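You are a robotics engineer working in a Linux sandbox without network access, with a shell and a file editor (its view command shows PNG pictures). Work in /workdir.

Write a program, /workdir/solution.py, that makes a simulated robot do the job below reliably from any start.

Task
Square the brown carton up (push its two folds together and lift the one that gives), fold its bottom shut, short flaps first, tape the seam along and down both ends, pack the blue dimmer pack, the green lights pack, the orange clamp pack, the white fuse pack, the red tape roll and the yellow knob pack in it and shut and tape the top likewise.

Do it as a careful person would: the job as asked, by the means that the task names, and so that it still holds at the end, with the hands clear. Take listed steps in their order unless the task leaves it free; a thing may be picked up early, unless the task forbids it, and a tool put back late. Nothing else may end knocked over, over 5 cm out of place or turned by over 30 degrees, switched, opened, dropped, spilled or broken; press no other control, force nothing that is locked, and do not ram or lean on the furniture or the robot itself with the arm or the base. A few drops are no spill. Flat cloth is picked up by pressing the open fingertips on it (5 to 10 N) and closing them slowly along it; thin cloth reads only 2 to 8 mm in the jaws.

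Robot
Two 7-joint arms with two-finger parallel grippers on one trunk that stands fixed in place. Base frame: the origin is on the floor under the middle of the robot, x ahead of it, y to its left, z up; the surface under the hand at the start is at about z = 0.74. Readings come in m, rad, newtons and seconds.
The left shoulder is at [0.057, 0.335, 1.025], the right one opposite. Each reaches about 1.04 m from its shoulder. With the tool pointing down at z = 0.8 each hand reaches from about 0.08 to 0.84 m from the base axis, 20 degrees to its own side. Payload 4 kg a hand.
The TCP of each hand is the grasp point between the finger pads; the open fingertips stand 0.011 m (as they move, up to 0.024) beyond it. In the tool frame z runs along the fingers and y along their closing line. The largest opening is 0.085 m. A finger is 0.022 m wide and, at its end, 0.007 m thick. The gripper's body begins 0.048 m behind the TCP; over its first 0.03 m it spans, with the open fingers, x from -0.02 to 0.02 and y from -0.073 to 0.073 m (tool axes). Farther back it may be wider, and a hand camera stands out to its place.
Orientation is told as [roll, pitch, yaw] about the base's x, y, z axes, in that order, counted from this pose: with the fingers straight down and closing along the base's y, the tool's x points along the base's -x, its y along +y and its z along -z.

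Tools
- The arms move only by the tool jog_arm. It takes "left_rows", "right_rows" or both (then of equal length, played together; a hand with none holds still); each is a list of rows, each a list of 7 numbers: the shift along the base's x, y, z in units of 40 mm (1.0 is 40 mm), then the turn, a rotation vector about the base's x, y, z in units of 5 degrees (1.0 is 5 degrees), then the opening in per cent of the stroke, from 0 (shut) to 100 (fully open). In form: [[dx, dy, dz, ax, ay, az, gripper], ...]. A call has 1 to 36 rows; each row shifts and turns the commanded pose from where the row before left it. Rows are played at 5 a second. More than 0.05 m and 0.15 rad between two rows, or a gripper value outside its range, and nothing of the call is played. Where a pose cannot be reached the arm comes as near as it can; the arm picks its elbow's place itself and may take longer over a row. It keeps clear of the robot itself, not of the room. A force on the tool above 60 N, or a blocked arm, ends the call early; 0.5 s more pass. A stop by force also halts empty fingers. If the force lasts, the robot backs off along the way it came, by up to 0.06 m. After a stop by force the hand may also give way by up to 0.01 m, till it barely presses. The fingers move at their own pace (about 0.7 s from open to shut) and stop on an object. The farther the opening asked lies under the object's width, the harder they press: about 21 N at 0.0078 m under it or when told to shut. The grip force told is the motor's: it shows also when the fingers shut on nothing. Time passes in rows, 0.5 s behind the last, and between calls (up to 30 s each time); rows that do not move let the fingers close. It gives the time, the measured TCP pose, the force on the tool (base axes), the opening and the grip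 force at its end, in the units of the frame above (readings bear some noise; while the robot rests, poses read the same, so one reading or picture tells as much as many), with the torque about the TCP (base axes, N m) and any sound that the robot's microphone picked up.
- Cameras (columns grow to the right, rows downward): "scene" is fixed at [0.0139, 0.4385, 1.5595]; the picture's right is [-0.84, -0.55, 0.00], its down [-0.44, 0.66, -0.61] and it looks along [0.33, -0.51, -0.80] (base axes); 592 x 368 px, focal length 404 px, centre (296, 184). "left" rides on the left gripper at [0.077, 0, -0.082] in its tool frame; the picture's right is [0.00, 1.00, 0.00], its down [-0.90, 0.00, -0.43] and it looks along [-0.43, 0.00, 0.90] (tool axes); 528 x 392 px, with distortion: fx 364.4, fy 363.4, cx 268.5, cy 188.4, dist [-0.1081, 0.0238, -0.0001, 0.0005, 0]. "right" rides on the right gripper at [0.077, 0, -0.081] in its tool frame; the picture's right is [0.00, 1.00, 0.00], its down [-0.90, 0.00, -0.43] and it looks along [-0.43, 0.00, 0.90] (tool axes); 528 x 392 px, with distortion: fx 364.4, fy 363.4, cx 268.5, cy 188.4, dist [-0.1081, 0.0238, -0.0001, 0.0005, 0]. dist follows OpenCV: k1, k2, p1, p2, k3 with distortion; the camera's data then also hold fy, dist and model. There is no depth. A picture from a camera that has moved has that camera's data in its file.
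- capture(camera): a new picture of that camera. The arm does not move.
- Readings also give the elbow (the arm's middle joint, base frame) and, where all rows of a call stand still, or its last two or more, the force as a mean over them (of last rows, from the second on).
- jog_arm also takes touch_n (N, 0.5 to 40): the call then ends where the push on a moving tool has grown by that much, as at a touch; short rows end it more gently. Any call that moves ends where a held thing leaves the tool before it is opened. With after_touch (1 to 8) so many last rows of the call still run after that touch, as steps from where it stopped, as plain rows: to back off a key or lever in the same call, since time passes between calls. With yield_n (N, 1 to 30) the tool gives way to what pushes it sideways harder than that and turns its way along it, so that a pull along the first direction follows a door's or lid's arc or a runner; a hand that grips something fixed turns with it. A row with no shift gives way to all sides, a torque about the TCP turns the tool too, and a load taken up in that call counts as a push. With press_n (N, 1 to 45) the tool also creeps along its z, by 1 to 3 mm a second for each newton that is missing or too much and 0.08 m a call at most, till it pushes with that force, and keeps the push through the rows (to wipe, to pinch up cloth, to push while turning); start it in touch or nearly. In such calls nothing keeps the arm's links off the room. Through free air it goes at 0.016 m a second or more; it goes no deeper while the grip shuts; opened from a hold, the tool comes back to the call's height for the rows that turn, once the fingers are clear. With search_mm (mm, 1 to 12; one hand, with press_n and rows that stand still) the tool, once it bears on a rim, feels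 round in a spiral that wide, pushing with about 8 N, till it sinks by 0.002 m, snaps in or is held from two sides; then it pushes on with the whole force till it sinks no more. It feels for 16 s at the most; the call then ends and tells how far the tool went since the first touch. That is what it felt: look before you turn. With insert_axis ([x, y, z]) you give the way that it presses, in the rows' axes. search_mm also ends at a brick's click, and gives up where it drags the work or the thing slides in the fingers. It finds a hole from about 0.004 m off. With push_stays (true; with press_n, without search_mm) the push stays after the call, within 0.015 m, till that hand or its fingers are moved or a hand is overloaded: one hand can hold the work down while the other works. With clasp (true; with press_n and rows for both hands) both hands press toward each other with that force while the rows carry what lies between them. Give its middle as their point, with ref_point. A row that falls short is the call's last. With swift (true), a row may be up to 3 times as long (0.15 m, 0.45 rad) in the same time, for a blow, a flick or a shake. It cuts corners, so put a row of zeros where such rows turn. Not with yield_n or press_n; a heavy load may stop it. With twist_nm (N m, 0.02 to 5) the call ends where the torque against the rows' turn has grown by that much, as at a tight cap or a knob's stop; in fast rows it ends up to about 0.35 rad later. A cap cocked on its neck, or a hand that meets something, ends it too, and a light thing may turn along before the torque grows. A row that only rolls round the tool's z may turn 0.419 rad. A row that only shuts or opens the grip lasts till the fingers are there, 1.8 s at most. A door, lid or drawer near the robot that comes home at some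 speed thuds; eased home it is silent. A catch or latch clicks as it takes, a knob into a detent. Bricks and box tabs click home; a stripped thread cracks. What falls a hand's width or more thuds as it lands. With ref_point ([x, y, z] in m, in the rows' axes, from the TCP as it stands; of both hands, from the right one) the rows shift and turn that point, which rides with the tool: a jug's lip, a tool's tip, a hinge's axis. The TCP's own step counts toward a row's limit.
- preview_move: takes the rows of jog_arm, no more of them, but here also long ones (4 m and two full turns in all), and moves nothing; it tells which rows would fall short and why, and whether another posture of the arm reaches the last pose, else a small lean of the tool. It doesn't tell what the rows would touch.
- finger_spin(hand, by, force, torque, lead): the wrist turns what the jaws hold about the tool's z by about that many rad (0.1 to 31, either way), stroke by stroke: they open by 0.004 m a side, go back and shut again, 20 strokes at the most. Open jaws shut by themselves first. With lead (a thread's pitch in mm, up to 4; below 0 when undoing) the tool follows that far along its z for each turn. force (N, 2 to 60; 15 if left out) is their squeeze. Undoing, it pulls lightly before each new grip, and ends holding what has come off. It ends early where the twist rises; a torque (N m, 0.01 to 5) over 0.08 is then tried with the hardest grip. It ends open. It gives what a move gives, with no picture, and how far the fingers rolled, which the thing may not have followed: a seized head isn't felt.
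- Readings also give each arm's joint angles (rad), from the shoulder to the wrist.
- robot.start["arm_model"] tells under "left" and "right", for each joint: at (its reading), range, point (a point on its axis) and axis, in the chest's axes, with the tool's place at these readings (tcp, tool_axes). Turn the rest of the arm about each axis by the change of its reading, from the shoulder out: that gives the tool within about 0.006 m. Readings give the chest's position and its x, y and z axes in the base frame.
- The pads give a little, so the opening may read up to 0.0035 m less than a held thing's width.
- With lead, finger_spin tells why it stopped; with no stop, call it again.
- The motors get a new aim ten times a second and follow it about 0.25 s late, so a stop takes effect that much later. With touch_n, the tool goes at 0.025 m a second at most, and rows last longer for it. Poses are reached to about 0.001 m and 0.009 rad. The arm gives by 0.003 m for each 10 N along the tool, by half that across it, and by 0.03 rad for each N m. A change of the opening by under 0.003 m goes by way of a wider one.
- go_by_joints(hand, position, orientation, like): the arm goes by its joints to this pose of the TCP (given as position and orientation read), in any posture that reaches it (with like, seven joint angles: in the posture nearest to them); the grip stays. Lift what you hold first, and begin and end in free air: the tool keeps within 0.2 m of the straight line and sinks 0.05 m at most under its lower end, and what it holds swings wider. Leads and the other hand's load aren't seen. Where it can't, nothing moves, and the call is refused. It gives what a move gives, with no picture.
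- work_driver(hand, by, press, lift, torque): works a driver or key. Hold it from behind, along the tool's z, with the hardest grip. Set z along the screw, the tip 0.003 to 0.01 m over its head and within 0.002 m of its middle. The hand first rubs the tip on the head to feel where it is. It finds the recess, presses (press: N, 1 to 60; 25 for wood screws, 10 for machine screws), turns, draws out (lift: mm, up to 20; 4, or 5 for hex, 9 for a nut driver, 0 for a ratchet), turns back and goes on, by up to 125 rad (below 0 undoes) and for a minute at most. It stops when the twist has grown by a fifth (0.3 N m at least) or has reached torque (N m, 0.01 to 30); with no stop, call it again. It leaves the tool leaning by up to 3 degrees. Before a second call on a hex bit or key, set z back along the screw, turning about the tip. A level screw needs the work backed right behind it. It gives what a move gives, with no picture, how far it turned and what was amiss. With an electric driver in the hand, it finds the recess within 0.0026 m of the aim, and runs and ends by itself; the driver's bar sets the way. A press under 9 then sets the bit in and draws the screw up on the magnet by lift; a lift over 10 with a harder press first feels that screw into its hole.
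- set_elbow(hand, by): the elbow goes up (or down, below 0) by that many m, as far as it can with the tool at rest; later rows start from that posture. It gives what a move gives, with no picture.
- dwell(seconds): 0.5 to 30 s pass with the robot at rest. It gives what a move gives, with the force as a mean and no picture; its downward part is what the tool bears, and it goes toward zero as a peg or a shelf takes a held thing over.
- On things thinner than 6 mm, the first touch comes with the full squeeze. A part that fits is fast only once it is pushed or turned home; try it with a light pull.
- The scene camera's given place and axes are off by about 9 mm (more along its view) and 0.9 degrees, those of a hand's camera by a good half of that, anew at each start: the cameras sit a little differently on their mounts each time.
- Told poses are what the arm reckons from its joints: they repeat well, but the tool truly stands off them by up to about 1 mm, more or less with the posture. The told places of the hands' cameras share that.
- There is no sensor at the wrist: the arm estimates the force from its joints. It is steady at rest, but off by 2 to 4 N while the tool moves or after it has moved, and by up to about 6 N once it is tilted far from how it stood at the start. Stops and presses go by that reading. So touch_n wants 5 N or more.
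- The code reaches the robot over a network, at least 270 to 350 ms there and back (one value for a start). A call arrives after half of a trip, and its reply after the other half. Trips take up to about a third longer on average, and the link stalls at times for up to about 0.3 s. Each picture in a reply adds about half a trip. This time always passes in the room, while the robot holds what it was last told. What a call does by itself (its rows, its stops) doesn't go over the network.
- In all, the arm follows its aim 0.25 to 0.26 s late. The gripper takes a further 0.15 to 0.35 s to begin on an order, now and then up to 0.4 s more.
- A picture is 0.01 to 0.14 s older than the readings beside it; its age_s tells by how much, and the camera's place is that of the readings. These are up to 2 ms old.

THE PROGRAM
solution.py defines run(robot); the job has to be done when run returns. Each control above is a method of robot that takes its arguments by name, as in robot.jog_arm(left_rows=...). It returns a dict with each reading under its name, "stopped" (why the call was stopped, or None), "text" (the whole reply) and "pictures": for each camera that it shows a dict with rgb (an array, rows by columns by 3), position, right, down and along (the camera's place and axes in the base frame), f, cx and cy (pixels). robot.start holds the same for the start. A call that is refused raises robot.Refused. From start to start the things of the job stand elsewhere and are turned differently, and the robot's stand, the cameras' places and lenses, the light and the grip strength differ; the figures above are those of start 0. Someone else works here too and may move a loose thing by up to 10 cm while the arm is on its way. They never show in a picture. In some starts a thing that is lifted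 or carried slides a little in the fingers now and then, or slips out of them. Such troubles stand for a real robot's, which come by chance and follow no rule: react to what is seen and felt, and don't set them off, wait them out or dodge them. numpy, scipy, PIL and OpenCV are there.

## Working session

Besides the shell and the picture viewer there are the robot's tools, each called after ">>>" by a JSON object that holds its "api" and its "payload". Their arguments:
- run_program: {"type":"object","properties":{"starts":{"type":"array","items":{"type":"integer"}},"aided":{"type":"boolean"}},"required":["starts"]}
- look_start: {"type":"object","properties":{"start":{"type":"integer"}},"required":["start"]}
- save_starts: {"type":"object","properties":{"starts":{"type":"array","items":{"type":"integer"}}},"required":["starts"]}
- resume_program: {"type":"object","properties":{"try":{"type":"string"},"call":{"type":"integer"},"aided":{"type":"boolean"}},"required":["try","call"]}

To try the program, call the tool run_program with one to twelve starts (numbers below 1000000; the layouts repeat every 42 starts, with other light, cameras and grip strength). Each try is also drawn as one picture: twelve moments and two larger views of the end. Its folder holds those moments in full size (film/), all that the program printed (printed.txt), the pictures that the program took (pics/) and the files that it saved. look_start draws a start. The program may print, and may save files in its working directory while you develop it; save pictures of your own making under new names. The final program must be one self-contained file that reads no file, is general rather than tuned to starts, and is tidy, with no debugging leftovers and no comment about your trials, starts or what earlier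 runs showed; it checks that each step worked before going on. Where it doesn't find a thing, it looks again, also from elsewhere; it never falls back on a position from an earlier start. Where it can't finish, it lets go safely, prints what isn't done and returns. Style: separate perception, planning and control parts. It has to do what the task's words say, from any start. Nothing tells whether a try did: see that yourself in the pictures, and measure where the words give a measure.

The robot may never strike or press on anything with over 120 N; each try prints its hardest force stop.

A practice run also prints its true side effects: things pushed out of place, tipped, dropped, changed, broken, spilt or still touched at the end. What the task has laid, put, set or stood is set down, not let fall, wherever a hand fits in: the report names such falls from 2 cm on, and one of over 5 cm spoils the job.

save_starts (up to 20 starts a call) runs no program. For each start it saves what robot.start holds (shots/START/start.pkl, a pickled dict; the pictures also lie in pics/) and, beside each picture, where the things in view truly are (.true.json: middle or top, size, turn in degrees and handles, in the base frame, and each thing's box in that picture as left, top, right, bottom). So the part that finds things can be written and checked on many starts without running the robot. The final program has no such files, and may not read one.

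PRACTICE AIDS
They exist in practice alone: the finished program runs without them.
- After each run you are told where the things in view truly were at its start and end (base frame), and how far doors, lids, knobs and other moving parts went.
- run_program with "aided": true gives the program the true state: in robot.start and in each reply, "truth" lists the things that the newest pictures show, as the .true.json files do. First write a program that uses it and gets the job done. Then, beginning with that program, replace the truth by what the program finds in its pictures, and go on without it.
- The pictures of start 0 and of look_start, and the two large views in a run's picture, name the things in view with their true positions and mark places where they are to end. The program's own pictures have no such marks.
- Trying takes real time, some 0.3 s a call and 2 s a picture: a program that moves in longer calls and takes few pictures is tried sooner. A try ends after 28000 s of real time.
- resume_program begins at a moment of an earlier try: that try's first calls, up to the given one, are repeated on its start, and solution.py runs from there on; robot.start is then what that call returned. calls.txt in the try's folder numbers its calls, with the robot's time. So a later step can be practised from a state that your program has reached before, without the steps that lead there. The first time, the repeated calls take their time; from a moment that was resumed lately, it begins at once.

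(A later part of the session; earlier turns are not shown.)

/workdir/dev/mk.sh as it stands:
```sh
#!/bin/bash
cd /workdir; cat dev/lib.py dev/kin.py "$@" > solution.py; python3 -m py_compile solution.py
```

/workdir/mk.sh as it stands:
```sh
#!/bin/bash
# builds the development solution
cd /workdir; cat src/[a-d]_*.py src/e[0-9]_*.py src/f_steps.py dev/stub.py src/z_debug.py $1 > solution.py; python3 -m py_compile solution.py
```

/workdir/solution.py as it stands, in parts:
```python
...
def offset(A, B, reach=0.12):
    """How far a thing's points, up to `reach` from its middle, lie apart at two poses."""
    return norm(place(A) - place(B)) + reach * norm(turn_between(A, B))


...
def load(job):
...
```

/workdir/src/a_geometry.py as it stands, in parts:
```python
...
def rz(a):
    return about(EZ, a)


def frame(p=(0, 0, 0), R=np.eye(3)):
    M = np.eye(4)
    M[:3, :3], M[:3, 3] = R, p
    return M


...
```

```bash
cd /workdir && cat src/f_steps.py | sed -n 1,420p
```

```text
# ---------------------------------------------------------------- the steps

TRIES = 3
Loan = namedtuple('Loan', 'thing home way opening')     # a thing in a hand, where it belongs, and how to set it down there


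class Workplace:
    """What is known of where the things are, and the looking and reaching that all steps share."""

    def __init__(self, robot):
        self.room = Room()
        self.planner = Planner(robot.start, self.room)
        self.arms = Arms(robot, self.planner)
        self.flaws = dict.fromkeys(HANDS, Flaws())
        self.poses = {}
        self.carton, self.shape = FLAT, usual_shape(FLAT)
        self.sight, self.fit = None, None                   # the view in which a thing was last found, and how well
        self.spot = None                                    # where the carton is to stand while it is worked on
        self.loan = None
        self.disorder = False                               # whether a good has fallen into the carton out of its place

    @property
    def box(self):
        return self.poses['carton']

    def note(self, thing, pose, shape=None):
        self.poses[thing.name] = pose
        self.room.put(thing.name, pose @ frame(thing.middle), thing.size)
        if thing.name == 'carton':
            self.carton, self.shape = thing, usual_shape(thing) if shape is None else shape

    def free_hands(self):
        return [hand for hand in HANDS if hand not in self.arms.holding]

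    def park(self, *hands):
        for hand in hands:
            self.arms.approach(parking(hand, place(self.poses.get('carton', frame()))), opening=None if hand in self.arms.holding else STROKE)

    def approach(self, moves, touches=(), opening=None, busy=()):
        """Go to the start of a move; if there is no way, get the free hands out of the way first."""
        ways = self.arms.approach(moves, touches, opening)
        if ways is None:
            self.park(*(hand for hand in self.free_hands() if hand not in busy))
            ways = self.arms.approach(moves, touches, opening)
        if ways is None:
            raise Trouble('the arms find no way to do it')
        return ways

    # -------- looking

    def view(self, camera):
        arms = self.arms
        view = View(arms.picture(camera), self.flaws[camera])
        for hand in HANDS:
            if hand == camera:
                for corners in finger_hulls(arms.width(hand)):
                    view.hide_hull(apply(arms.pose(hand), corners))
            else:
                view.hide_balls(self.planner.chains[hand].balls(arms.joints(hand), arms.load[hand]))
        return view

    def look_down(self, point, distance, yaw, hands=HANDS):
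        hand, = self.approach([viewing(h, point, distance, yaw) for h in hands if h in self.free_hands()], opening=STROKE)
        return self.view(hand)

    def look_at(self, thing, pose, hands=HANDS, attempt=0):
        """A view from above of a thing at a pose; each further attempt is from elsewhere, and takes in more."""
        point = vec(*apply(pose, thing.middle)[:2], apply(pose, thing.corners).max(0)[2])
        distance = 0.18 + 0.7 * thing.size.max() + 0.03 * attempt
        return self.look_down(point, distance, yaw_of(pose) + 90 * (thing is FLAT) + 40 * attempt, hands)

    def find(self, thing, hands=HANDS, turn=25):
        """Look where the thing should be; what is not as expected has to be borne out by a look from elsewhere."""
        near, views = self.poses[thing.name], []
        for attempt in range(TRIES + 2):
            views = views[-1:] + [self.look_at(thing, near, hands, attempt)]
            fit = locate(thing, views, near, (0.115 + 0.03 * attempt,) * 2, min(90, turn + 15 * attempt))
            if fit:
                self.note(thing, fit.pose, fit.shape)
                if fit.seen > 0.7 and distance_of(thing, fit.pose, near) < 0.02:
                    self.sight, self.fit = views[-1], fit
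                    return fit.pose
                near = fit.pose
        raise Trouble(f'the {thing.name} is not to be seen as it should be')

    def search(self, thing):
        """Look over the table for a thing that has slipped away, from where the hand was on."""
        def look(point, distance, yaw):
            view = self.look_down(point, distance + 0.5 * thing.size.max(), yaw)
            view.hide_hull(apply(self.box, self.carton.corners))
            return view

        fall = vec(*place(self.arms.last_held)[:2], TABLE_Z)
        grid = [vec(self.room.front_x + x, self.room.wall_y + y, TABLE_Z) for x in (0.1, 0.28) for y in np.arange(0.12, 1.0, 0.17)]
        spots = [fall] + sorted(grid, key=lambda spot: norm(spot - fall))[:7]
        for spot in (spot for spot in spots if outside(self.carton, self.box, spot) > 0.02):
            with contextlib.suppress(Trouble):
                fit = locate_fallen(thing, [look(spot, 0.3, 90)], spot, 0.15)
                if fit:
                    spot = apply(fit.pose, thing.middle)
                    away = unit((spot - place(self.box)) * (1, 1, 0))
                    views = [look(spot + rz(a) @ away * 0.07, 0.22, atan2(away[1], away[0]) + a) for a in (60, -60)]
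                    fit = locate_fallen(thing, views, spot, 0.03)
                if fit:
                    self.note(thing, fit.pose)
                    return fit.pose
        raise Trouble(f'the {thing.name} has slipped away and is not to be found')

    def reach_for(self, thing, moves, touches, opening, hands=HANDS):
        """Go to the start of the move that `moves` lays out for the thing's pose, and see that it is still there."""
        exact = tolerance = 0.011 if isinstance(thing, Carton) else 0.006
        for _ in range(TRIES + 1):
            pose = self.poses[thing.name]
            ways = self.approach(moves(pose), touches, opening)
            views = [self.view(hand) for hand in ways if hand in self.free_hands()]
            moved = moved_by(thing, views, pose, self.shape if thing.name == 'carton' else ())
            if moved <= tolerance:
                return ways
            if distance_of(thing, self.find(thing, hands), pose) < 0.7 * exact:
                tolerance = moved + exact       # it only seemed so from close by
        raise Trouble(f'the {thing.name} does not stay in its place')

    def survey(self):
        """Look over the table from many sides, which also tells the flaws of the hands' cameras; note what stands on it."""
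        views = {hand: [] for hand in HANDS}

        def look(**sights):
            moves = {hand: surveying((x, y, TABLE_Z), yaw, pitch) for hand, (x, y, yaw, pitch) in sights.items()}
            both = self.arms.approach(moves, opening=STROKE)
            for hand in moves:
                if both or self.arms.approach({hand: moves[hand]}, opening=STROKE):
                    views[hand].append(self.view(hand))

        def find_table(calibrated=False):
            for hand in HANDS:
                self.flaws[hand] = Flaws(mount_error(views[hand]) if calibrated else np.eye(4), white_of(hand, views[hand]))
                for view in views[hand]:
                    view.allow_for(self.flaws[hand])
            seen = views['left'] + views['right']
            front = table_front(seen)
            end = front and table_end(seen, front)
            if end:
                self.room.front_x, self.room.wall_y = front, end + 0.02
            return bool(end)

        for ahead in (0.0, 0.12, 0.24):
            look(left=(0.4 + ahead, 0.06, 0, 0), right=(0.4 + ahead, -0.37, 0, 0))
            look(left=(0.32 + ahead, 0.06, 180, 10), right=(0.38 + ahead, -0.7, -90, -18))
            look(right=(0.32 + ahead, -0.42, 180, 10))
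            if find_table():
                break
        else:
            raise Trouble("the table's corner is not to be seen")
        for yaw, pitch in ((90, 0), (180, 10), (-90, 0), (0, -20)):
            x, y = self.room.front_x + 0.2, self.room.wall_y
            look(left=(x, y + 0.83, yaw, pitch), right=(x, y + 0.36, -yaw, pitch))
        find_table(calibrated=True)
        self.find_things(views['left'][-5:], views['right'][-5:])

    def find_things(self, left, right):
        """Go through the views of each side for what stands there; what they don't show gets a look of its own."""
        def spot(thing, views, near, reach, turn):
            fit = locate(thing, views, near, reach, turn)
            self.note(thing, fit.pose if fit else near)
            return fit.pose if fit else self.find(thing, turn=turn)

        x, y = self.room.front_x, self.room.wall_y
        self.room.put('clutter', frame((x + 0.45, y + 1.2, TABLE_Z)), (0.34, 0.44, 0.18))
        leaflet = spot(LEAFLET, left + right, stand(x + 0.36, y + 0.53, 0, LEAFLET), (0.1, 0.15), 20)
        self.room.put(LEAFLET.name, leaflet @ frame(R=ry(LEAN)) @ frame((0.06, 0, 0.14)), (0.12, 0.44, 0.34))
        spot(FLAT, left + right, stand(x + 0.18, y + 0.62, 0, FLAT), (0.12, 0.2), 40)
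        spot(GUN, right, stand(x + 0.35, y + 0.2, 0, GUN), (0.15, 0.17), 45)
        board = spot(GOODS_BOARD, left, stand(x + 0.18, y + 0.87, 45, GOODS_BOARD), (0.13, 0.17), 90)
        for good in GOODS:
            spot(good, left, stand(*place(board)[:2], 0, good, TABLE_Z + BOARD), (0.17, 0.17), 90)

    # -------- choosing where to work

    def clearance(self, thing, pose):
        """Cost of the thing standing so near to other things, or to the table's edge."""
        points = apply(pose, thing.low + thing.size * np.array(list(itertools.product(np.linspace(0, 1, 5), repeat=3))))
        gap = self.room.gap(np.column_stack([points, np.zeros(len(points))]), ('table', 'carton')).min()
        return shortfall(gap, 0.04, 0.008, 0.03) + shortfall(points[:, 0].min() - self.room.front_x, 0.025, -0.01, 0.03)

    def easiest(self, thing, spots, costs, count=1):
        """The best spots for the carton: `costs` yields, part by part, the cost of the work at a spot."""
        best = []
        for pose in spots:
            total, bound = self.clearance(thing, pose), best[-1][0] if len(best) == count else BARRED
            for cost in costs(pose) if total < bound else ():
                total += cost
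                if total >= bound:
                    break
            if total < bound:
                best = sorted(best + [(total, pose)], key=lambda pair: pair[0])[:count]
        if not best:
            raise Trouble('there is no room on the table that the arms reach')
        return [pose for _, pose in best]

    def spots(self, thing, yaws):
        xs = self.room.front_x + np.arange(0.1, 0.3, 0.02)
        ys = self.room.wall_y + np.arange(0.38, 0.72, 0.025)
        return [stand(x, y, yaw, thing) for x in xs for y in ys for yaw in yaws]

    def station(self, thing):
        """Where the carton is best shut and taped."""
        tape = taping()
        moves = [short_flaps(self.shape, thing is TUBE), straddling(), steadying(), long_flaps(self.shape),
                 reaching_sides() if thing is TUBE else keeping_short_flaps()]

        def costs(pose):
            if thing is OPEN:
                yield max(shortfall(outside(thing, pose, place(self.poses[good.name])), 0.11, 0.05, 0.04) for good in GOODS)
            yield 2 * self.planner.ease_of(placed(tape, pose), ('carton', 'tape gun'), GUN_LOAD)
            for move in moves:
                yield self.planner.ease_of(placed(move, pose), ('carton',))

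        def tape_cost(pose):
            return self.planner.rate_pair(placed(starting_tape(), pose), ('carton', 'tape gun'), {'left': NO_LOAD, 'right': GUN_LOAD})

        return min(self.easiest(thing, self.spots(thing, range(0, 71, 5)), costs, 12), key=lambda pose: sum(costs(pose)) + tape_cost(pose))

    # -------- holding things, and mishaps

    def grip(self, ways, width, opening=0):
        """Come down round a thing from above, and shut the fingers on it."""
        hand, = ways
        self.arms.follow(ways, 'above').play()
        if self.arms.follow(ways, 'grip', 0.05).play(touch_n=12):
            raise Trouble('the fingers meet something on their way down')
        self.arms.grasp(hand, width, opening)
        report(self.arms, 'gripped')

    def slipped(self, thing):
        """Whether the thing was taken up, and has not been seen to its place since."""
        return self.loan is not None and self.loan.thing is thing

    def put_back(self):
        """Set what a hand holds down where it belongs."""
        arms = self.arms
        for hand in list(arms.holding):
            thing, home, way, opening = self.loan
            ways = self.approach({hand: [way]}, ('table', thing.name, *AMONG_GOODS))
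            arms.follow(ways, 'above', 0.12).follow(ways, 'lower', 0.04)
            arms.release(hand, opening)
            arms.follow(ways, 'clear').play()
            self.note(thing, home)
            self.loan = None

    def recover(self):
        self.arms.draw_back()
        with contextlib.suppress(Lost):
            self.put_back()

    def give_up(self):
        """Leave the hands empty and clear; what can't be put back is lowered till it rests."""
        with contextlib.suppress(Trouble):
            self.recover()
        with contextlib.suppress(Trouble):
            for hand in list(self.arms.holding):
                aim = self.arms.aim[hand]
                self.arms.move({hand: raised(aim, TABLE_Z - place(aim)[2])}, 0.05, touch_n=8)
                self.arms.release(hand, STROKE)
                self.arms.draw_back()
            self.park(*HANDS)

    @contextlib.contextmanager
    def changing(self, thing, goal, check=None):
        """Round a move that is to leave the carton as `thing` at `goal`; afterwards, see that it has."""
        def unlike_before():
            rival = locate(before, [self.sight], was, (0.115, 0.115), 25)
            if rival and rival.edges > self.fit.edges + 0.05:
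                raise Trouble('the carton is still as it was')

        before, was = self.carton, self.box
        try:
            yield
        except Trouble as trouble:
            print(f'A move was cut short: {trouble}.')
            self.recover()
        self.note(thing, goal)
        try:
            self.find(thing)
            (check or unlike_before)()
        except Trouble:
            self.note(before, was)
            raise


class Job(Workplace):
    """The steps of the job. Each sees to it that it worked, and can be taken up again after a mishap."""

    # -------- squaring and moving the carton

    def lay_ready(self):
        """Slide the flat carton to where there is room to square it."""
        move = squaring()
        for _ in range(TRIES):
            flat = self.find(FLAT)
            spots = [flat] + [stand(self.room.front_x + x, self.room.wall_y + y, 0, FLAT)
                              for x in np.arange(0.12, 0.22, 0.015) for y in np.arange(0.55, 0.68, 0.015)]

            def costs(pose):
                yield self.clearance(LYING, pose @ SQUARED) + (0 if pose is flat else 0.6) + abs(yaw_of(pose)) / 12
                yield self.planner.ease_of(placed(move, pose), ('carton', 'table'))

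            goal, = self.easiest(FLAT, spots, costs)
            if offset(goal, flat) < 0.012:
                return
            ways = self.reach_for(FLAT, lambda pose: dragging(pose, goal), ('carton', 'table'), STROKE)
            self.arms.follow(ways, 'above').follow(ways, 'press', 0.04).play()
            report(self.arms, 'pressed')
            self.arms.follow(ways, 'drag', 0.08, 0.3).pause(ways, 1).follow(ways, 'clear', 0.15).play()
            self.note(FLAT, goal)
        raise Trouble('the flat carton does not slide into place')

    def push_folds(self):
        """Push the folds together, at another height if need be, till the force tells that one gives."""
        arms = self.arms
        for higher in (0, 0.0015, -0.0015, 0.003):
            self.lay_ready()
            ways = self.reach_for(FLAT, lambda pose: placed(squaring(higher), pose), ('carton', 'table'),
                                  {'left': CLASP_OPENING, 'right': STROKE})
            across = self.box[:3, 1]
            arms.follow(ways, 'above').follow(ways, 'down', 0.06).play()
            report(arms, 'down')
            idle = arms.squeeze(across)
            arms.follow(ways, 'push', 0.03).play()
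            report(arms, 'push')
            arms.follow(ways, 'open', 0.03).play()
            report(arms, 'open')
            if 3 < arms.squeeze(across) - idle < 28:
                return ways
            arms.move({h: shifted(arms.aim[h], across * 0.04 * SIDE[h]) for h in HANDS}, 0.06)
            arms.follow(ways, 'hover').play()
        raise Trouble('its fold does not rise')

    def square_up(self):
        ways = self.push_folds()
        with self.changing(LYING, self.box @ SQUARED):
            self.arms.follow(ways, 'rise', 0.07).follow(ways, 'level', 0.05, 0.5).follow(ways, 'leave')
            self.arms.follow(ways, 'over', 0.07).pause(HANDS, 10).follow(ways, 'back', 0.1).play()

    def carry(self, moves, thing):
        """Do a two-handed carry, after which the carton should be `thing`."""
        arms = self.arms
        ways = self.reach_for(self.carton, moves, ('carton',), CLASP_OPENING)
        with self.changing(thing, ways['left'].goal):
            arms.follow(ways, 'near').follow(ways, 'clasp', 0.05).play()
            report(arms, 'clasped')
            arms.follow(ways, 'course', 0.12, 0.5).follow(ways, 'land', 0.04).play()
            report(arms, 'landed')
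            arms.follow(ways, 'part', 0.05).follow(ways, 'clear').play()

    def stand_up(self):
        station = self.station(TUBE)

        def costs(pose):
            yield 3 * norm(place(pose) - place(station)) + 3 * norm(place(pose) - place(self.box))
            yield self.planner.ease_of(standing_up(self.box, pose), ('carton',))

        if self.carton is LYING:
            goals = self.easiest(TUBE, self.spots(TUBE, (85,)), costs, 3)
            self.carry(lambda pose: [standing_up(pose, goal) for goal in goals], TUBE)
        self.swing_to(station)

    def turn_over(self):
        def costs(pose):
            yield 3 * norm(place(pose) - place(self.box)) + self.clearance(TUBE, pose @ frame(R=ry(90)))
            yield self.planner.ease_of(turning_over(self.box, pose), ('carton',))

        if self.carton is BOTTOM_TAPED:
            middles = self.easiest(BOTTOM_TAPED, self.spots(BOTTOM_TAPED, (-20, -5, 10, 25)), costs, 3)
            self.carry(lambda pose: [turning_over(pose, middle) for middle in middles], OPEN)
        self.swing_to(self.station(OPEN))
        self.spread_long_flaps()

    def swing_to(self, goal):
        arms, lift, self.spot = self.arms, 0.01 if self.carton.shut else 0.03, goal
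        for _ in range(TRIES):
            ways = self.reach_for(self.carton, lambda pose: swinging(pose, goal, lift), ('carton',), 0.045)
            hand, = ways
            arms.follow(ways, 'pinch', 0.1).play()
            try:
                arms.grasp(hand, CARD)
                report(arms, 'pinched')
                arms.follow(ways, 'lift', 0.05).follow(ways, 'course', 0.1, 0.5).follow(ways, 'land', 0.05).play()
                self.note(self.carton, goal)
            finally:
                arms.release(hand, 0.04)
            arms.follow(ways, 'clear').play()
            if offset(self.find(self.carton), goal) < 0.03:
                return
        raise Trouble('the carton does not come to where it can be shut')

    # -------- the flaps

    def look_at_carton(self, state):
        self.note(state, self.box)
        self.park('right')
        self.find(state, ('left',))

    def spread_long_flaps(self):
        ways = self.reach_for(self.carton, lambda pose: placed(spreading(self.shape), pose), ('carton',), 0)
        self.arms.follow(ways, 'inside', 0.1).follow(ways, 'spread', 0.06).pause(HANDS, 3).play()
        report(self.arms, 'spread')
        self.arms.follow(ways, 'back', 0.12).play()
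        self.look_at_carton(self.carton)

    def fold(self, state, push):
        """Push flaps in, again if need be, till the carton is seen in the state wanted."""
        for _ in range(TRIES):
            if not self.carton.long and offset(self.box, self.spot) > 0.06:     # it has been shoved
                self.swing_to(self.spot)
            push()
            self.look_at_carton(state)
            if (self.shape - usual_shape(state))[1:].min() > -22:
                return
```

```bash
cd /workdir && cat src/f_steps.py | sed -n 420,700p; cat src/z_debug.py dev/stub.py
```

```text
                return
        raise Trouble('its flaps do not stay folded')

    def push_short_flaps(self):
        """Both hands push at once, so that the light carton stays where it is."""
        arms, caught = self.arms, False
        for _ in range(TRIES):
            if caught or self.shape[2::2].max() > -3:
                self.spread_long_flaps()
            ways = self.reach_for(self.carton, lambda pose: placed(short_flaps(self.shape, not self.carton.shut), pose), ('carton',), 0)
            arms.follow(ways, 'beside').play()
            caught = arms.follow(ways, 'start').play(touch_n=12)
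            report(arms, 'start')
            if not caught:
                arms.follow(ways, 'fold', 0.07).pause(HANDS, 20).follow(ways, 'back', 0.12).play()
                return
            arms.follow(ways, 'beside', 0.06).follow(ways, 'hover').play()
        raise Trouble('its short flaps catch on the long ones')

    def push_flaps(self, ways):
        return self.arms.follow(ways, 'beside').follow(ways, 'start', 0.07).follow(ways, 'fold', 0.07)

    def push_long_bottom_flaps(self):
        ways = self.reach_for(self.carton, lambda pose: placed(long_flaps(self.shape), pose), ('carton',), 0)
        self.push_flaps(ways).pause(HANDS, 10).follow(ways, 'back', 0.12).play()

    def push_long_top_flaps(self):
        """The left hand keeps the short flaps down till the first long one lies on them."""
        arms = self.arms
        keep = self.reach_for(self.carton, lambda pose: placed(keeping_short_flaps(), pose), ('carton',), STROKE, ('left',))
        arms.follow(keep, 'press', 0.08).play()
        report(arms, 'kept')
        right = self.approach(placed(long_flaps(self.shape, ('right',)), self.box), ('carton',), 0, busy=keep)
        self.push_flaps(right).follow(keep, 'hover', 0.15).play()
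        left = self.approach(placed(long_flaps(self.shape, ('left',)), self.box), ('carton',), 0, busy=right)
        self.push_flaps(left).pause(left, 10).play()
        report(arms, 'long')
        arms.follow({**left, **right}, 'back', 0.12).play()

    # -------- the tape

    def take_gun(self):
        """If the gun has slipped away before, it is still to go back where it lay at first."""
        arms = self.arms
        if self.slipped(GUN):
            self.search(GUN)
        else:
            self.find(GUN, ('right',))
        ways = self.reach_for(GUN, lambda pose: placed(taking_gun(), pose), ('tape gun', 'table'), GUN_OPENING, ('right',))
        self.grip(ways, HANDLE, HANDLE - 0.0035)
        home = self.loan.home if self.slipped(GUN) else self.poses[GUN.name]
        self.loan = Loan(GUN, home, laying_gun().at(home), GUN_OPENING)
        arms.follow(ways, 'swivel', 0.05).play()
        arms.grasp('right', HANDLE)
        arms.follow(ways, 'lift', 0.1).play()
        report(arms, 'lifted')
        self.room.drop(GUN.name)
        arms.load['right'] = GUN_LOAD

    def press_on(self, goal, inward, lag):
        """Move the gun to `goal`, and on till its roller lags so far behind its aim. Returns the extra shift."""
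        extra = 0.0
        for _ in range(TRIES):
            self.arms.move({'right': shifted(goal, inward * extra)}, 0.03)
            missing = lag - self.arms.lag('right', place(inverse(GUN_GRIP))) @ inward
            say('lag', round(lag - missing, 4), round(extra, 4))
            if abs(missing) < 0.0015:
                break
            extra = np.clip(extra + missing, -0.006, 0.012)
        return frame(inward * extra)

    def run_tape(self, hold, gun):
        """The left hand holds the flaps down ahead of the gun at first, and steadies the carton behind it later."""
        arms, box = self.arms, self.box
        along, across = box[:3, 0], box[:3, 1]
        middle, near = gun.then
        arms.move({'left': hold['press'][0]}, 0.06)
        report(arms, 'straddled')
        arms.move({'right': gun['beside']}, 0.08)
        arms.heard.clear()
        extra = self.press_on(gun['press'][0], -along, 0.0095)
        report(arms, 'far')
        arms.add({'right': extra @ gun['leg']}, 0.04).add({'right': extra @ gun['corner']}, 0.03).move({'right': gun['along']}, 0.05)
        report(arms, 'half')
        arms.add({'left': [raised(arms.aim['left'], 0.035), shifted(raised(arms.aim['left'], 0.06), across * 0.18)]}, 0.15)
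        arms.set_elbow_for('right', middle, ('carton',))
        arms.move({'right': middle['along']}, 0.05, 0.3)
        report(arms, 'along')
        arms.set_elbow_for('right', near, ('carton',))
        steady = self.approach(placed(steadying(), box), ('carton',), HOLD_OPENING)
        arms.follow(steady, 'press', 0.05).play()
        report(arms, 'steadied')
        arms.move({'right': near['corner']}, 0.03)
        extra = self.press_on(near['press'][0], along, 0.006)
        report(arms, 'near')
        arms.move({'right': extra @ near['leg']}, 0.03)
        report(arms, 'leg')
        say('HEARD', ''.join(sound[0] for sound in arms.heard))
        arms.heard.clear()
        for pose in near['cut']:
            if 'snap' not in arms.heard:
                arms.move({'right': extra @ pose}, 0.03, 0.2)
                report(arms, 'cut')
        arms.add({'right': near['leave']}, 0.06).follow(steady, 'hover', 0.1).play()
        say('HEARD', arms.heard)

    def tape(self, thing):
        self.take_gun()
        ways = self.reach_for(self.carton, lambda pose: placed(starting_tape(), pose), ('carton',), {'left': STRADDLE_OPENING, 'right': 0})
        with self.changing(thing, self.box, self.check_tape):
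            self.run_tape(ways['left'], ways['right'])
            self.note(thing, self.box)
            self.park('left')
            self.put_back()

    def fetch_gun_back(self):
        """Only needed if the gun has slipped from the hand."""
        if self.slipped(GUN):
            self.take_gun()
            self.put_back()

    def check_tape(self):
        """The tape has to lie along the seam, and down each end that a hand's camera can get a view of."""
        if seam_taped(self.sight, self.box) < 0.7 and seam_taped(self.look_at(self.carton, self.box, attempt=2), self.box) < 0.7:
            raise Trouble('the tape does not lie along the seam')
        for end in (1, -1):
            point, out = apply(self.box, (end * END, 0, RIM - 0.02)), self.box[:3, 0] * end
            for hand in self.arms.approach([viewing(h, point, 0.24, yaw_of(self.box) + 90, out) for h in HANDS], opening=STROKE) or ():
                if leg_length(self.view(hand), self.box, end) < 0.03:
                    raise Trouble('the tape does not run down both ends')

    # -------- the goods

    def take(self, good):
        """Take a good and bring it over its place in the carton. Returns the hand's way on from there."""
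        def moves(pose):
            ways = packing(good, pose, self.box)
            for way in ways:
                way.cost += self.planner.squeeze([way[stage][0] for stage in ('hover', 'grip')], ('table', *AMONG_GOODS))
            return [{hand: ways} for hand in HANDS]

        arms, width = self.arms, good.size[1]
        ways = self.reach_for(good, moves, ('carton', *AMONG_GOODS), width + 0.024)
        (hand, way), = ways.items()
        self.grip(ways, width)
        self.loan = Loan(good, self.poses[good.name], setting_down(way['grip']), width + 0.024)
        arms.follow(ways, 'lift', 0.15).follow(ways, 'up').follow(ways, 'over').play()
        view = self.view(hand)
        view.hide_hull(apply(arms.pose(hand) @ inverse(good_grip(good)), 1.15 * good.corners))
        if moved_by(OPEN, [view], self.box, self.shape) > 0.02:
            self.park(hand)
            ways = self.approach({hand: putting(good, self.find(OPEN), good.along)}, ('carton',))
        return ways

    def lower(self, good, ways):
        """Lower a good on to its place; among goods in disorder, till it rests. Returns whether it got low enough."""
        arms, ((hand, way),) = self.arms, ways.items()
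        depth, spare = (good.base, HEADROOM - good.base - good.size[2]) if self.disorder else (0, 0.015)
        arms.move({hand: raised(way['put'][0], -depth)}, 0.05, touch_n=10)
        report(arms, 'put')
        if place(arms.pose(hand))[2] - place(way['put'][0])[2] < spare:
            return True
        arms.follow(ways, 'over', 0.1).play()
        return False

    def pack(self, good):
        arms = self.arms
        if not (self.slipped(good) and self.retrieve(good)):
            ways, along = self.take(good), good.along
            hand, = ways
            others = [x for x in (-along, 0, 0.035, -0.035) if abs(x - along) > 0.02] * self.disorder
            with contextlib.suppress(Lost):
                while not self.lower(good, ways):
                    if not others:
                        raise Trouble('something is in its way in the carton')
                    along = others.pop(0)
                    ways = self.approach({hand: putting(good, self.box, along)}, ('carton',))
            arms.release(hand, good.size[1] + 0.01)
            arms.follow(ways, 'clear', 0.15).play()
            slot = self.box @ good.slot(along)
            if not (lies_at(good, self.view(hand), slot) or lies_at(good, self.look_at(OPEN, self.box), slot)):
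                raise Trouble('it is not to be seen in its place in the carton')
        self.room.drop(good.name)
        self.loan = None

    def retrieve(self, good):
        """Returns whether a good that has slipped away lies in the carton; if not, it is brought back to its own place."""
        arms, home = self.arms, self.loan.home
        self.room.drop(good.name)
        self.find(OPEN)
        if shows_inside(good, self.sight, self.box):
            self.disorder |= not lies_at(good, self.sight, self.box @ good.slot(good.along))
            return True
        pose = self.search(good)
        if pose[2, 2] < 0.9999 or offset(pose, home, 0) > 0.02:
            self.fetch(good, home)
        return False

    def fetch(self, good, home):
        def moves(pose):
            ways = fetching(good, pose, home)
            return [{hand: sorted(ways, key=lambda way: self.planner.ease(hand, way, NO_LOAD, touches))[:10]} for hand in HANDS]

        arms, touches = self.arms, (good.name, GOODS_BOARD.name)
        ways = self.reach_for(good, moves, touches, STROKE)
        (hand, way), = ways.items()
        width = np.abs(way['grip'][0][:3, 1] @ self.poses[good.name][:3, :3]) @ good.size
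        arms.opening[hand] = min(STROKE, width + 0.024)
        self.loan = Loan(good, home, setting_down(way['put']), arms.opening[hand])
        self.grip(ways, width)
        arms.follow(ways, 'up').follow(ways, 'over').follow(ways, 'put', 0.04)
        arms.release(hand, self.loan.opening)
        arms.follow(ways, 'clear').play()
        self.note(good, home)
        self.find(good)

    # -------- the whole job

    def steps(self):
        step = functools.partial
        return [('find the things', self.survey),
                ('square the carton up', self.square_up),
                ('stand it bottom up', self.stand_up),
                ('fold the short bottom flaps', step(self.fold, BOTTOM_BEGUN, self.push_short_flaps)),
                ('fold the long bottom flaps', step(self.fold, BOTTOM_FOLDED, self.push_long_bottom_flaps)),
                ('tape the bottom', step(self.tape, BOTTOM_TAPED)),
                ('put the tape gun aside', self.fetch_gun_back),
                ('turn the carton over', self.turn_over),
                *((f'pack the {good.name}', step(self.pack, good)) for good in GOODS),
                ('fold the short top flaps', step(self.fold, TOP_BEGUN, self.push_short_flaps)),
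                ('fold the long top flaps', step(self.fold, TOP_FOLDED, self.push_long_top_flaps)),
                ('tape the top', step(self.tape, TOP_TAPED)),
                ('put the tape gun back', self.fetch_gun_back),
                ('take the hands away', step(self.park, *HANDS))]

    def do(self, name, step):
        """Do a step; after a mishap, take it up again."""
        for _ in range(TRIES + 1):
            try:
                return step()
            except Trouble as trouble:
                print(f'Trying again to {name}: {trouble}.')
                say('TROUBLE', [f.name for f in traceback.extract_tb(trouble.__traceback__)][1:])
                report(self.arms)
                self.recover()
        return step()


def run(robot):
    job = Job(robot)
    steps = job.steps()
    for i, (name, step) in enumerate(steps):
        try:
            job.do(name, step)
        except (Trouble, robot.Refused) as trouble:
            job.give_up()
            print(f'Could not {name}: {trouble}. Not done: {"; ".join(name for name, _ in steps[i:])}.')
            return
    print('The carton is packed, shut and taped.')

# ---------------------------------------------------------------- debugging (not in the final program)
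import sys, traceback, pickle, time, os
np.set_printoptions(precision=4, suppress=True, linewidth=170)
TRUTH = {}; T0 = time.time()
class Spy:
    def __init__(s, robot):
        s.r = robot; s.n = 0; s.known = set(); s.mock = type(robot).__name__ == 'Mock'; s.start = dict(robot.start); s.Refused = robot.Refused; s.last = s.start
        if 'arm_model' not in s.start:
            s.start['arm_model'] = pickle.load(open('/workdir/shots/19/start.pkl', 'rb'))['arm_model']
        s.note(robot.start)
    def note(s, r):
        for t in r.get('truth') or []: TRUTH[t['name']] = dict(t, at=s.n)
    def __getattr__(s, name):
        def f(**k):
            try: r = getattr(s.r, name)(**k)
            except s.Refused as e:
                s.n += 1; say('REFUSED', name, e, {a: np.round(b, 2) for a, b in k.items() if a in ('like', 'position')}, np.round(s.last[k.get('hand', 'left') + '_joint angles'], 2)); raise
            s.n += 1; s.note(r)
            if 'left_position' in r:
                s.last = r
                if not s.mock:
                    with open('log.txt', 'a') as fh: fh.write(repr((s.n, name, k, {a: b for a, b in r.items() if a not in ('text', 'pictures', 'truth')})) + '\n')
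                extra = [l for l in r['text'].split('\n') if not l.startswith(('t:', 'left_', 'right_', 'chest', 'left joints', 'right joints', 'hardest', 'stops so', 'heard: rip', 'right hand out of reach, approached as far as the arm can: row 1'))]
                if (extra or r['stopped']) and not (len(extra) == 1 and 'left the tool' in extra[0] and k.get('left_rows', [[0]])[0][-1] in (0, 100)): print(f'  [{s.n}] TEXT', [e[:150] for e in extra] or r['stopped'])
            return r
        return f
SPY = None
def say(*a): print(f"[{SPY.n} {SPY.last['t']:.0f}s]", *a)
def flaps(): return ' '.join(f"{''.join(w[0] for w in n.split()[2:])}={x['now']:.0f}" for n, x in sorted(TRUTH.items()) if n.startswith('brown') and 'now' in x and abs(x['now']) > 2.5 and n.split()[2:] not in (['back', 'wall'], ['right', 'wall']))
def report(arms, tag=''):
    if SPY.mock: return
< truncated lines 292-302 >
....split()[1])
    f = min(open('/workdir/resume.txt').read().split(), key=lambda f: abs(when(f) - SPY.start['t'])); print(f, SPY.start['t'])
    d = pickle.load(open(f, 'rb')); arms = job.arms
    SPY.n = d['n']; arms.aim, arms.opening, arms.load = d['aim'], d['opening'], d['load']
    job.room.__dict__.update(d['room']); job.poses = d['poses']; job.carton = globals()[d['carton']]; job.flaws, job.shape, arms.holding = {h: Flaws(*d['flaws'][h]) if 'flaws' in d else Flaws(d['mounts'][h], (0.2, 0.11)) for h in HANDS}, d['shape'], d['holding']
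    job.disorder = d.get('disorder', False); job.spot = d.get('spot', job.poses.get('carton'))
    if os.path.exists('/workdir/hook.txt'): exec(open('/workdir/hook.txt').read())
    for k, v in d['truth'].items(): TRUTH.setdefault(k, v)
    return d['step']
def main(robot):
    job = Job(robot); JOB.append(job); first = load(job) if robot.start['t'] > 1 else 0
    last = int(open('/workdir/last.txt').read()) if os.path.exists('/workdir/last.txt') else 99
    for i, (name, step) in list(enumerate(job.steps()))[first:last + 1]:
        save(i, job); say('STEP', i, name, 'call', SPY.n, 'cpu %.0f real %.0f' % (time.process_time(), time.time() - T0))
        try: job.do(name, step)
        except Trouble as e:
            if not os.path.exists('/workdir/cheat.txt'): raise
            say('SKIPPED', e); job.give_up(); job.loan = None
    say('DONE')
def run(robot):
    global SPY
    out = sys.stdout
    if type(robot).__name__ != 'Mock': sys.stdout = open('out.txt', 'w', buffering=1)
    SPY = Spy(robot)
    try: main(SPY)
    except Exception: say('FAILED', traceback.format_exc()[-700:] if not isinstance(sys.exc_info()[1], Trouble) else (sys.exc_info()[1], [f.name for f in traceback.extract_tb(sys.exc_info()[2])][2:]))
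    sys.stdout = out
_check = Arms.check_hold
Arms.check_hold = lambda self: None if SPY.mock else _check(self)
def why(pl, hand, path, load, touches):
    ch = pl.chains[hand]; path, = refine(path)
    span = norm([apply(M, (0, 0, -0.3095)) - ch.shoulder for M in path], axis=1)
    s = f'{hand} span {span.min():.2f}-{span.max():.2f}'
    q = ch.postures(path[0])
    if not len(q): return s + ' no posture'
    c, miss = ch.track(q, path); cost, b = pl.rate(hand, c, load, touches); cost += BARRED * (miss > LOST); i = cost.argmin(); b = b[i]
    hg = pl.room.gap(b[:, HAND], touches); mg = np.minimum(c[i] - ch.limits[:, 0], ch.limits[:, 1] - c[i])
    return s + ' cost %.1f arm %.3f hand %.3f@%s own %.3f margin %.2f@%s jump %.2f miss %.3f n %d/%d' % (cost[i], pl.room.gap(b[:, 2:ARM.stop]).min(), hg.min(), tuple(map(int, np.unravel_index(hg.argmin(), hg.shape))), ball_gap(b[:, :len(UPPER_ARM)], b[:, HAND]).min(), mg.min(), tuple(map(int, np.unravel_index(mg.argmin(), mg.shape))), np.abs(np.diff(c[i], axis=0)).max() if len(path) > 1 else 0, miss[i], (cost < 100).sum(), len(path))
_choose = Planner.choose
def _spy_choose(self, arms, ways, touches):
    t = time.time(); best = _choose(self, arms, ways, touches)
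    caller = [f.name for f in traceback.extract_stack() if f.name not in ('approach', '_spy_choose', 'reach_for', '<lambda>')][-2:]
    if best[0] > float(os.environ.get('SHOW', 2.5)) * len(ways) and not (best[1] is None and caller[-1] in ('take', 'check_tape', 'look_at')): say('  plan', *caller, '%.1fs' % (time.time() - t), 'cost %.1f' % best[0], [(h[0], '%.1f' % p.cost, [w is p.way for w in ways[h]].index(True), len(p.lead), len(p.postures)) for h, p in best[1] or ()])
    for h, p in best[1] or ():
        if os.environ.get('CARRY') and len(arms.load[h]):
            c = p.lead_balls[:, -4, :3] - (self.room.front_x, self.room.wall_y, TABLE_Z)
            say('  CARRY', caller[0], len(p.lead), len(p.postures), 'min x %.2f max x %.2f min y %.2f max z %.2f len %.2f' % (c[:, 0].min(), c[:, 0].max(), c[:, 1].min(), c[:, 2].max(), norm(np.diff(c, axis=0), axis=1).sum()), c[0].round(2), c[-1].round(2))
    if best[1] is None and os.environ.get('WHY'):
        for h in ways:
            for i, w in enumerate(ways[h][:30]): print('     ', i, why(self, h, w.path, arms.load[h], touches))
    return best
Planner.choose = _spy_choose
_rate = Planner.rate
def _spy_rate(self, hand, course, load, touches=None):
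    cost, b = _rate(self, hand, course, load, touches)
    if os.environ.get('LEAD') and touches is None:
        ch = self.chains[hand]; i = cost.argmin(); hg = self.room.gap(b[i][:, HAND]); ag = self.room.gap(b[i][:, 2:ARM.stop]); own = ball_gap(b[i][:, :len(UPPER_ARM)], b[i][:, HAND])
        print('      lead', hand, len(course), 'cost %.1f arm %.3f@%s hand %.3f@%s own %.3f@%d margin %.2f jump %.2f' % (cost[i], ag.min(), np.unravel_index(ag.argmin(), ag.shape)[0], hg.min(), tuple(map(int, np.unravel_index(hg.argmin(), hg.shape))), own.min(), own.argmin(), ch.margin(course[i]).min(), np.abs(np.diff(course[i], axis=0)).max()))
    return cost, b
Planner.rate = _spy_rate
_easiest = Job.easiest
def _spy_easiest(self, thing, spots, costs, count=1):
    t = time.time(); best = _easiest(self, thing, spots, costs, count); p = best[0]
    say('  spot', traceback.extract_stack()[-2].name, '%.1fs' % (time.time() - t), place(p)[:2].round(3), '%.0f' % yaw_of(p), '%.1f' % self.clearance(thing, p), np.round(list(costs(p)), 1))
    return best
Job.easiest = _spy_easiest


# ---- truth-based stand-in for the perception
def shear_of(T):
    W = [t for n, t in T.items() if n in ('brown carton left wall', 'brown carton right wall', 'brown carton back wall')]
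    if not W: return 2
    t = max(W, key=lambda t: t['at']); return 180 - t['now'] if 'back' in t['name'] else t['now']
def true_pose(thing, near, T=None):
    T = T or TRUTH
    if thing.name == 'carton':
        parts = {n[13:]: t for n, t in T.items() if n.startswith('brown carton') and n.endswith('flap')}
        if not parts: c = T['brown carton']; return frame((*c['centre'][:2], TABLE_Z), rz(c['yaw'] + 90))
        newest = max(t['at'] for t in parts.values()); parts = {n: t for n, t in parts.items() if t['at'] >= newest - (2 if thing is not FLAT or near is not None else 99)}
        lw = shear_of(T); P, Y = [], []
        for n, t in parts.items():
            wall, end = n.split()[:2]; a, p = vec(*t['axis']), vec(*t['pivot']); e = 1 if end == 'top' else -1
            if thing in (FLAT, LYING):
                if p[2] > 0.76 and thing is FLAT: return None
                if thing is LYING and wall in ('left', 'right'): continue
                y = a * e * (1 if wall in ('back', 'left') else -1); yaw = atan2(y[1], y[0]) - 90
                ly = {'front': 0, 'back': -0.14 * cos(lw), 'left': 0.0305, 'right': -0.17}[wall]
                P.append(p - rz(yaw) @ vec(e * (RIM - CARD * (wall in ('left', 'right'))), ly, 0)); Y.append(yaw)
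            else:
                if abs(a[2]) > 0.1: return None
                inward = np.cross(a, EZ * np.sign(p[2] - TABLE_Z + thing.low[2])); long = wall in ('front', 'back')
                along = a * 0; s = cos(lw) * 0.07
                P.append(p + unit(inward) * (0.0718 * sin(lw) if long else 0.1018))
                if long: Y.append(yaw_of(near) + wrap(atan2(a[1], a[0]) - yaw_of(near), 180))
        if not Y: return None
        p, yaw = np.mean(P, 0), np.mean(Y)
        if thing is FLAT: return frame((*p[:2], TABLE_Z), rz(yaw))
        if thing is LYING: return frame((*p[:2], TABLE_Z), rz(yaw)) @ frame((0, -0.07 * cos(lw), WIDTH / 2 + CARD), rz(90) @ rx(-90)) if lw > 60 else None
        pv = {n.split()[0]: vec(*t['pivot']) for n, t in parts.items()}
        for a, b in (('left', 'right'), ('front', 'back')):
            if a in pv and b in pv: p = (pv[a] + pv[b]) / 2
        return frame((*p[:2], TABLE_Z - thing.low[2]), rz(yaw))
    if thing is GUN:
        g = T['blue tape gun']; return frame(g['centre'], rz(g['yaw'])) @ frame((0.1415, -0.0505, 0))
    if thing is LEAFLET: L = T['carton leaflet']; return frame((*L['centre'][:2], TABLE_Z), rz(L['yaw'] + 90)) @ frame((-0.097, 0, 0))
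    t = T[thing.name]
    if thing is GOODS_BOARD: return frame((*t['centre'][:2], TABLE_Z), rz(t['yaw'] + 90))
    return frame(t['centre'], rz(t['yaw']))
def truth_name(thing): return {'carton': 'brown carton', 'tape gun': 'blue tape gun', 'leaflet': 'carton leaflet'}.get(thing.name, thing.name)
def state_name(thing): return [k for k, v in globals().items() if v is thing and k.isupper()][0] if thing not in GOODS else thing.name
class Eyes: pass
def error(thing, pose, T):
    per = 90 if thing.name.startswith('yellow') else 360 if thing in (FLAT, GUN) else 180
    R = pose[:3, :3] @ T[:3, :3].T
    return np.r_[(place(pose) - place(T)) * 1000, 0 if 'red' in thing.name else wrap(atan2(R[1, 0], R[0, 0]), per)].round(1)
def log_look(kind, views, **k):
    with open('looks.pkl', 'ab') as f: pickle.dump(dict(kind=kind, views=[v.tag for v in views], reads=[v.read for v in views], n=SPY.n, truth=dict(TRUTH), fresh=True, read=views[-1].read, **k), f)
def truth_for(thing, near, views):
    name = truth_name(thing)
    at = max([t['at'] for n, t in TRUTH.items() if n.startswith(name) and (n.endswith('flap') or name != 'brown carton')], default=-1)
    return true_pose(thing, near) if at >= views[0].tag[0] else None
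_locate, _moved_by, _mount_error, _front, _end = locate, moved_by, mount_error, table_front, table_end
LAST_FIT = []
_likely = likely
def likely(thing, fit, *a): LAST_FIT[:] = [fit]; return _likely(thing, fit, *a)
def locate(thing, views, near, reach, turn):
    if SPY.mock:
        if thing.name in SPY.known: return Fit(near, usual_shape(thing), 1, 1, 1)
        SPY.known.add(thing.name)
        return Fit(true_pose(thing, None) if truth_name(thing) in TRUTH else near, usual_shape(thing), 1, 1, 1)
    t = time.time(); out = _locate(thing, views, near, reach, turn); fit = LAST_FIT[0]; T = truth_for(thing, fit.pose, views)
    log_look('find', views, thing=state_name(thing), near=near, reach=reach, turn=turn, fit=tuple(fit))
    say('find' if out else 'NOT FOUND', state_name(thing)[:13], views[-1].tag[1][0], place(fit.pose)[:2].round(3), '%.0f' % yaw_of(fit.pose), 'off %.0f' % (1000 * distance_of(thing, fit.pose, near)),
        'e%.2f c%.2f s%.2f' % fit[2:], *([fit.shape.round().astype(int)] if len(fit.shape) else []), *(() if T is None else ('err', error(thing, fit.pose, T))),
        flaps() if thing.name == 'carton' and TRUTH and os.environ.get('FLAPS') else '')
    return out
def moved_by(thing, views, pose, shape):
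    if SPY.mock: return 0
    out = _moved_by(thing, views, pose, shape); fit = LAST_FIT[0]; T = truth_for(thing, pose, views)
    log_look('is_at', views, thing=state_name(thing), near=pose, shape=shape, fit=tuple(fit))
    if out > (0.009 if isinstance(thing, Carton) else 0.004) or T is not None and norm(error(thing, pose, T)) > 7: say('moved', state_name(thing)[:13], '%.0f' % (1000 * out), 'e%.2f c%.2f s%.2f' % fit[2:], *(() if T is None else ('true', error(thing, pose, T))))
    return out
_lies_at = lies_at
def lies_at(good, view, pose):
    if SPY.mock: return True
    log_look('packed', [view], thing=good.name, near=pose @ inverse(good.slot(good.along))); t = TRUTH.get(good.name); out = _lies_at(good, view, pose)
    say('packed' if out else 'NOT PACKED', good.name, *((((apply(inverse(pose), t['centre']) * 1000).round(0), '%.0f' % wrap(t['yaw'] - yaw_of(pose), 180), t['tilt'])) if t else ()))
    return out
def mount_error(views):
    if SPY.mock: return np.eye(4)
    log_look('calibrate', views); M = _mount_error(views); say('mount', len(views), (place(M) * 1000).round(1), np.degrees(turn_between(np.eye(4), M)).round(2)); return M
def bench_shift():
    c = (TRUTH['carton leaflet']['centre'][:2] - vec(0.66, -0.195)) if 'carton leaflet' in TRUTH else vec(*TRUTH['goods board']['centre'][:2]) - (0.39, 0.14)
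    return np.round(c / 0.05) * 0.05
def table_front(views): return 0.198 + bench_shift()[0] if SPY.mock else _front(views)
def table_end(views, front):
    if SPY.mock: return -0.744 + bench_shift()[1]
    log_look('bench', views); out = _end(views, front); say('table', round(front, 3), out and round(out, 3)); return out
_seam, _leg = seam_taped, leg_length
def seam_taped(view, box):
    if SPY.mock: return 1
    log_look('tape', [view], near=box); out = _seam(view, box); say('SEAM %.2f' % out); return out
def leg_length(view, box, end):
    if SPY.mock: return 0.05
    log_look('leg', [view], near=box, end=end); out = _leg(view, box, end); say('LEG %d %.3f' % (end, out)); return out
_run_tape = Job.run_tape
def _spy_tape(self, hold, gun):
    def true_grip():
        if SPY.mock or not TRUTH: return
        SPY.capture(camera='right'); G = self.arms.pose('right') @ inverse(GUN_GRIP); g = TRUTH['blue tape gun']; c = apply(inverse(G), g['centre']); h = apply(inverse(G), g['handles'][0])
        a = atan2(h[2] - c[2], c[0] - h[0]); m = (c + h) / 2; T = inverse(frame([m[0], 0, m[2]], ry(a)) @ frame([0.1885, 0, 0])) @ GUN_GRIP
        say('GRIP %s %.1f' % (((place(T) - place(GUN_GRIP)) * 1000).round(), np.degrees(turn_between(GUN_GRIP, T)[1])), SPY.n - g['at'])
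    true_grip(); _run_tape(self, hold, gun); true_grip()
Job.run_tape = _spy_tape
_squeeze = Arms.squeeze; _flip = itertools.cycle((0, 10))
Arms.squeeze = lambda self, axis: next(_flip) if SPY.mock else _squeeze(self, axis)
_view = Job.view
_white = white_of
def white_of(hand, views):
    if SPY.mock: return (0, 0)
    w = _white(hand, views); len(views) > 5 and say('white', w.round(2)); return w
class Blank: told = np.eye(4); hide_hull = allow_for = id
def _spy_view(self, camera):
    view = (SPY.capture(camera=camera), Blank())[1] if SPY.mock else _view(self, camera)
    view.tag, view.read = (SPY.n, camera), {a: b for a, b in SPY.last.items() if a not in ('pictures', 'truth', 'text')}
    return view
Job.view = _spy_view
_inside, _fallen = shows_inside, locate_fallen
def true_state(name, box=None):
    t = TRUTH.get(truth_name(Thing(name, (0, 0, 0), (1, 1, 1))))
    return t and ('true', np.round(t['centre'] if box is None else apply(inverse(box), t['centre']) - (0, 0, FLOOR), 3), 'yaw %.0f' % t['yaw'], 'tilt', t.get('tilt'), 'age', SPY.n - t['at'])
def shows_inside(good, view, box):
    if SPY.mock: return False
    log_look('inside', [view], thing=good.name, near=box); out = _inside(good, view, box); say('INSIDE', good.name, out, *(true_state(good.name, box) or ()))
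    t = TRUTH.get(good.name)
    return out
def locate_fallen(thing, views, spot, reach):
    if SPY.mock: return Fit(stand(*spot[:2], 0, thing), (), 1, 1, 1)
    log_look('fallen', views, thing=state_name(thing), spot=spot, reach=reach, box=JOB[0].box, carton=state_name(JOB[0].carton)); out = _fallen(thing, views, spot, reach); fit = LAST_FIT[0]
    say('FALLEN' if out else 'no fallen', state_name(thing)[:6], spot[:2].round(2), apply(fit.pose, thing.middle).round(3), '%.0f' % yaw_of(fit.pose), 'tilt %.0f' % np.degrees(np.arccos(fit.pose[2, 2])), 'e%.2f c%.2f s%.2f' % fit[2:], *(true_state(thing.name) or ()))
    return out
JOB = []
```

```bash
cd /workdir && ls runs | tail -14 && ls runs/061_start85 | head -50 && python3 - <<'E'
import pickle,glob,numpy as np,sys
sys.path.insert(0,'.')
import solution as S
sys.modules['__main__'].__dict__.update(S.__dict__)
for d in sorted(glob.glob('runs/06[01]*')+glob.glob('runs/05[89]*')):
    P={}
    for i in (3,4,5,8,14,15,16):
        try: P[i]=pickle.load(open(f'{d}/ck_{i}.pkl','rb'))['poses']['carton']
        except Exception as e: pass
    print(d,[ (f'{a}-{b}',round(S.offset(P[a],P[b])*1000)) for a,b in ((3,4),(3,5),(8,14),(8,15),(8,16)) if a in P and b in P])
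E
```

```text
057_start58
058_start58
059_start58
060_start58
061_start76
061_start78
061_start79
061_start80
061_start81
061_start82
061_start83
061_start84
061_start85
062_start35
calls.txt
ck_0.pkl
ck_1.pkl
ck_10.pkl
ck_11.pkl
ck_12.pkl
ck_13.pkl
ck_14.pkl
ck_15.pkl
ck_16.pkl
ck_17.pkl
ck_18.pkl
ck_2.pkl
ck_3.pkl
ck_4.pkl
ck_5.pkl
ck_6.pkl
ck_7.pkl
ck_8.pkl
ck_9.pkl
film
film.png
flaws.pkl
log.txt
looks.pkl
out.txt
pics
printed.txt
solution.py
runs/058_start58 []
runs/059_start58 []
runs/060_start58 [('8-14', 14), ('8-15', 13), ('8-16', 12)]
runs/061_start76 [('3-4', 13), ('3-5', 19), ('8-14', 14), ('8-15', 14), ('8-16', 10)]
runs/061_start78 [('3-4', 23), ('3-5', 24), ('8-14', 0), ('8-15', 6), ('8-16', 4)]
runs/061_start79 [('3-4', 17), ('3-5', 16), ('8-14', 0), ('8-15', 2), ('8-16', 1)]
runs/061_start80 [('3-4', 15), ('3-5', 20), ('8-14', 5), ('8-15', 7), ('8-16', 2)]
runs/061_start81 [('3-4', 18), ('3-5', 18)]
runs/061_start82 [('3-4', 14), ('3-5', 18), ('8-14', 11), ('8-15', 1), ('8-16', 5)]
runs/061_start83 [('3-4', 19), ('3-5', 21), ('8-14', 6), ('8-15', 10), ('8-16', 3)]
runs/061_start84 [('3-4', 22), ('3-5', 23), ('8-14', 12), ('8-15', 17), ('8-16', 14)]
runs/061_start85 [('3-4', 9), ('3-5', 8), ('8-14', 0), ('8-15', 6), ('8-16', 2)]
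```

```bash
cd /workdir && sed -i 's/offset(self.box, self.spot) > 0.06:/offset(self.box, self.spot) > 0.07:/' src/f_steps.py && ./mk.sh && echo runs/061_start85/ck_14.pkl | sed 's|^|/workdir/|' > resume.txt && cat > hook.txt <<'E'
job.spot = frame((0.0, 0.075, 0)) @ job.box @ frame(R=rz(-6))
E
echo 14 > last.txt; grep -n "STEP 14" runs/061_start85/out.txt; grep -n "def swinging" -A28 src/c_moves.py
```

```text
108:[230 662s] STEP 14 fold the short top flaps call 230 cpu 133 real 1339
156:def swinging(start, goal, lift):
157-    """Pinch a long flap and swing the empty carton round by it; one move for each hand."""
158-    course = [raised(blend(start, goal, share), lift) for share in np.linspace(0, 1, 5)]
159-    grips = [frame((0, side * (WIDTH + CARD) / 2, RIM + 0.05), ry(pitch) @ rz(turn) @ DOWN)
160-             for side, turn, pitch in itertools.product((-1, 1), (0, 180), (0, -25, 25))]
161-    back = frame((0, 0, -0.07))
162-    return [{hand: [Way(hover=start @ grip @ back, pinch=start @ grip, lift=course[0] @ grip, course=course[1:] @ grip,
163-                        land=goal @ grip, clear=goal @ grip @ back) for grip in grips]} for hand in ('right', 'left')]
164-
165-
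166-def hinge_of(side):
167-    """For the carton's sides in the order +x, +y, -x, -y: the outward direction, and the middle of the upper flap's crease."""
168-    outward = rz(90 * side) @ EX
169-    return outward, outward * vec(LENGTH + CARD, WIDTH + CARD, 0) / 2 + EZ * (RIM if side % 2 else RIM - CARD)
170-
171-
172-def leaning_out(outward, lean, aside):
173-    return about(outward, aside) @ axes_from(-(EZ * cos(lean) + outward * sin(lean)), outward)
174-
175-
176-def folding(side, shape, last, radius, leans):
177-    """Push a flap in with shut fingers. `leans` holds choices of (outward, sideways) lean of the hand."""
178-    def tip(angle, lean, aside):
179-        run, face = EZ * cos(angle) - outward * sin(angle), outward * cos(angle) + EZ * sin(angle)
180-        R = leaning_out(outward, np.interp(angle, (110, 135), (lean, min(lean, 9))), aside)
181-        point = hinge + run * np.interp(angle, (0, 90), (0.05, radius)) + face * (CARD / 2 + FINGER * abs(face @ R[:, 0]))
182-        if side % 2 == 0:
183-            point[1] += 0.05 * R[1, 2]      # keeps the knuckles midway between the long flaps
184-        return with_point(point, R, (0, 0, tip_depth(0)))
```

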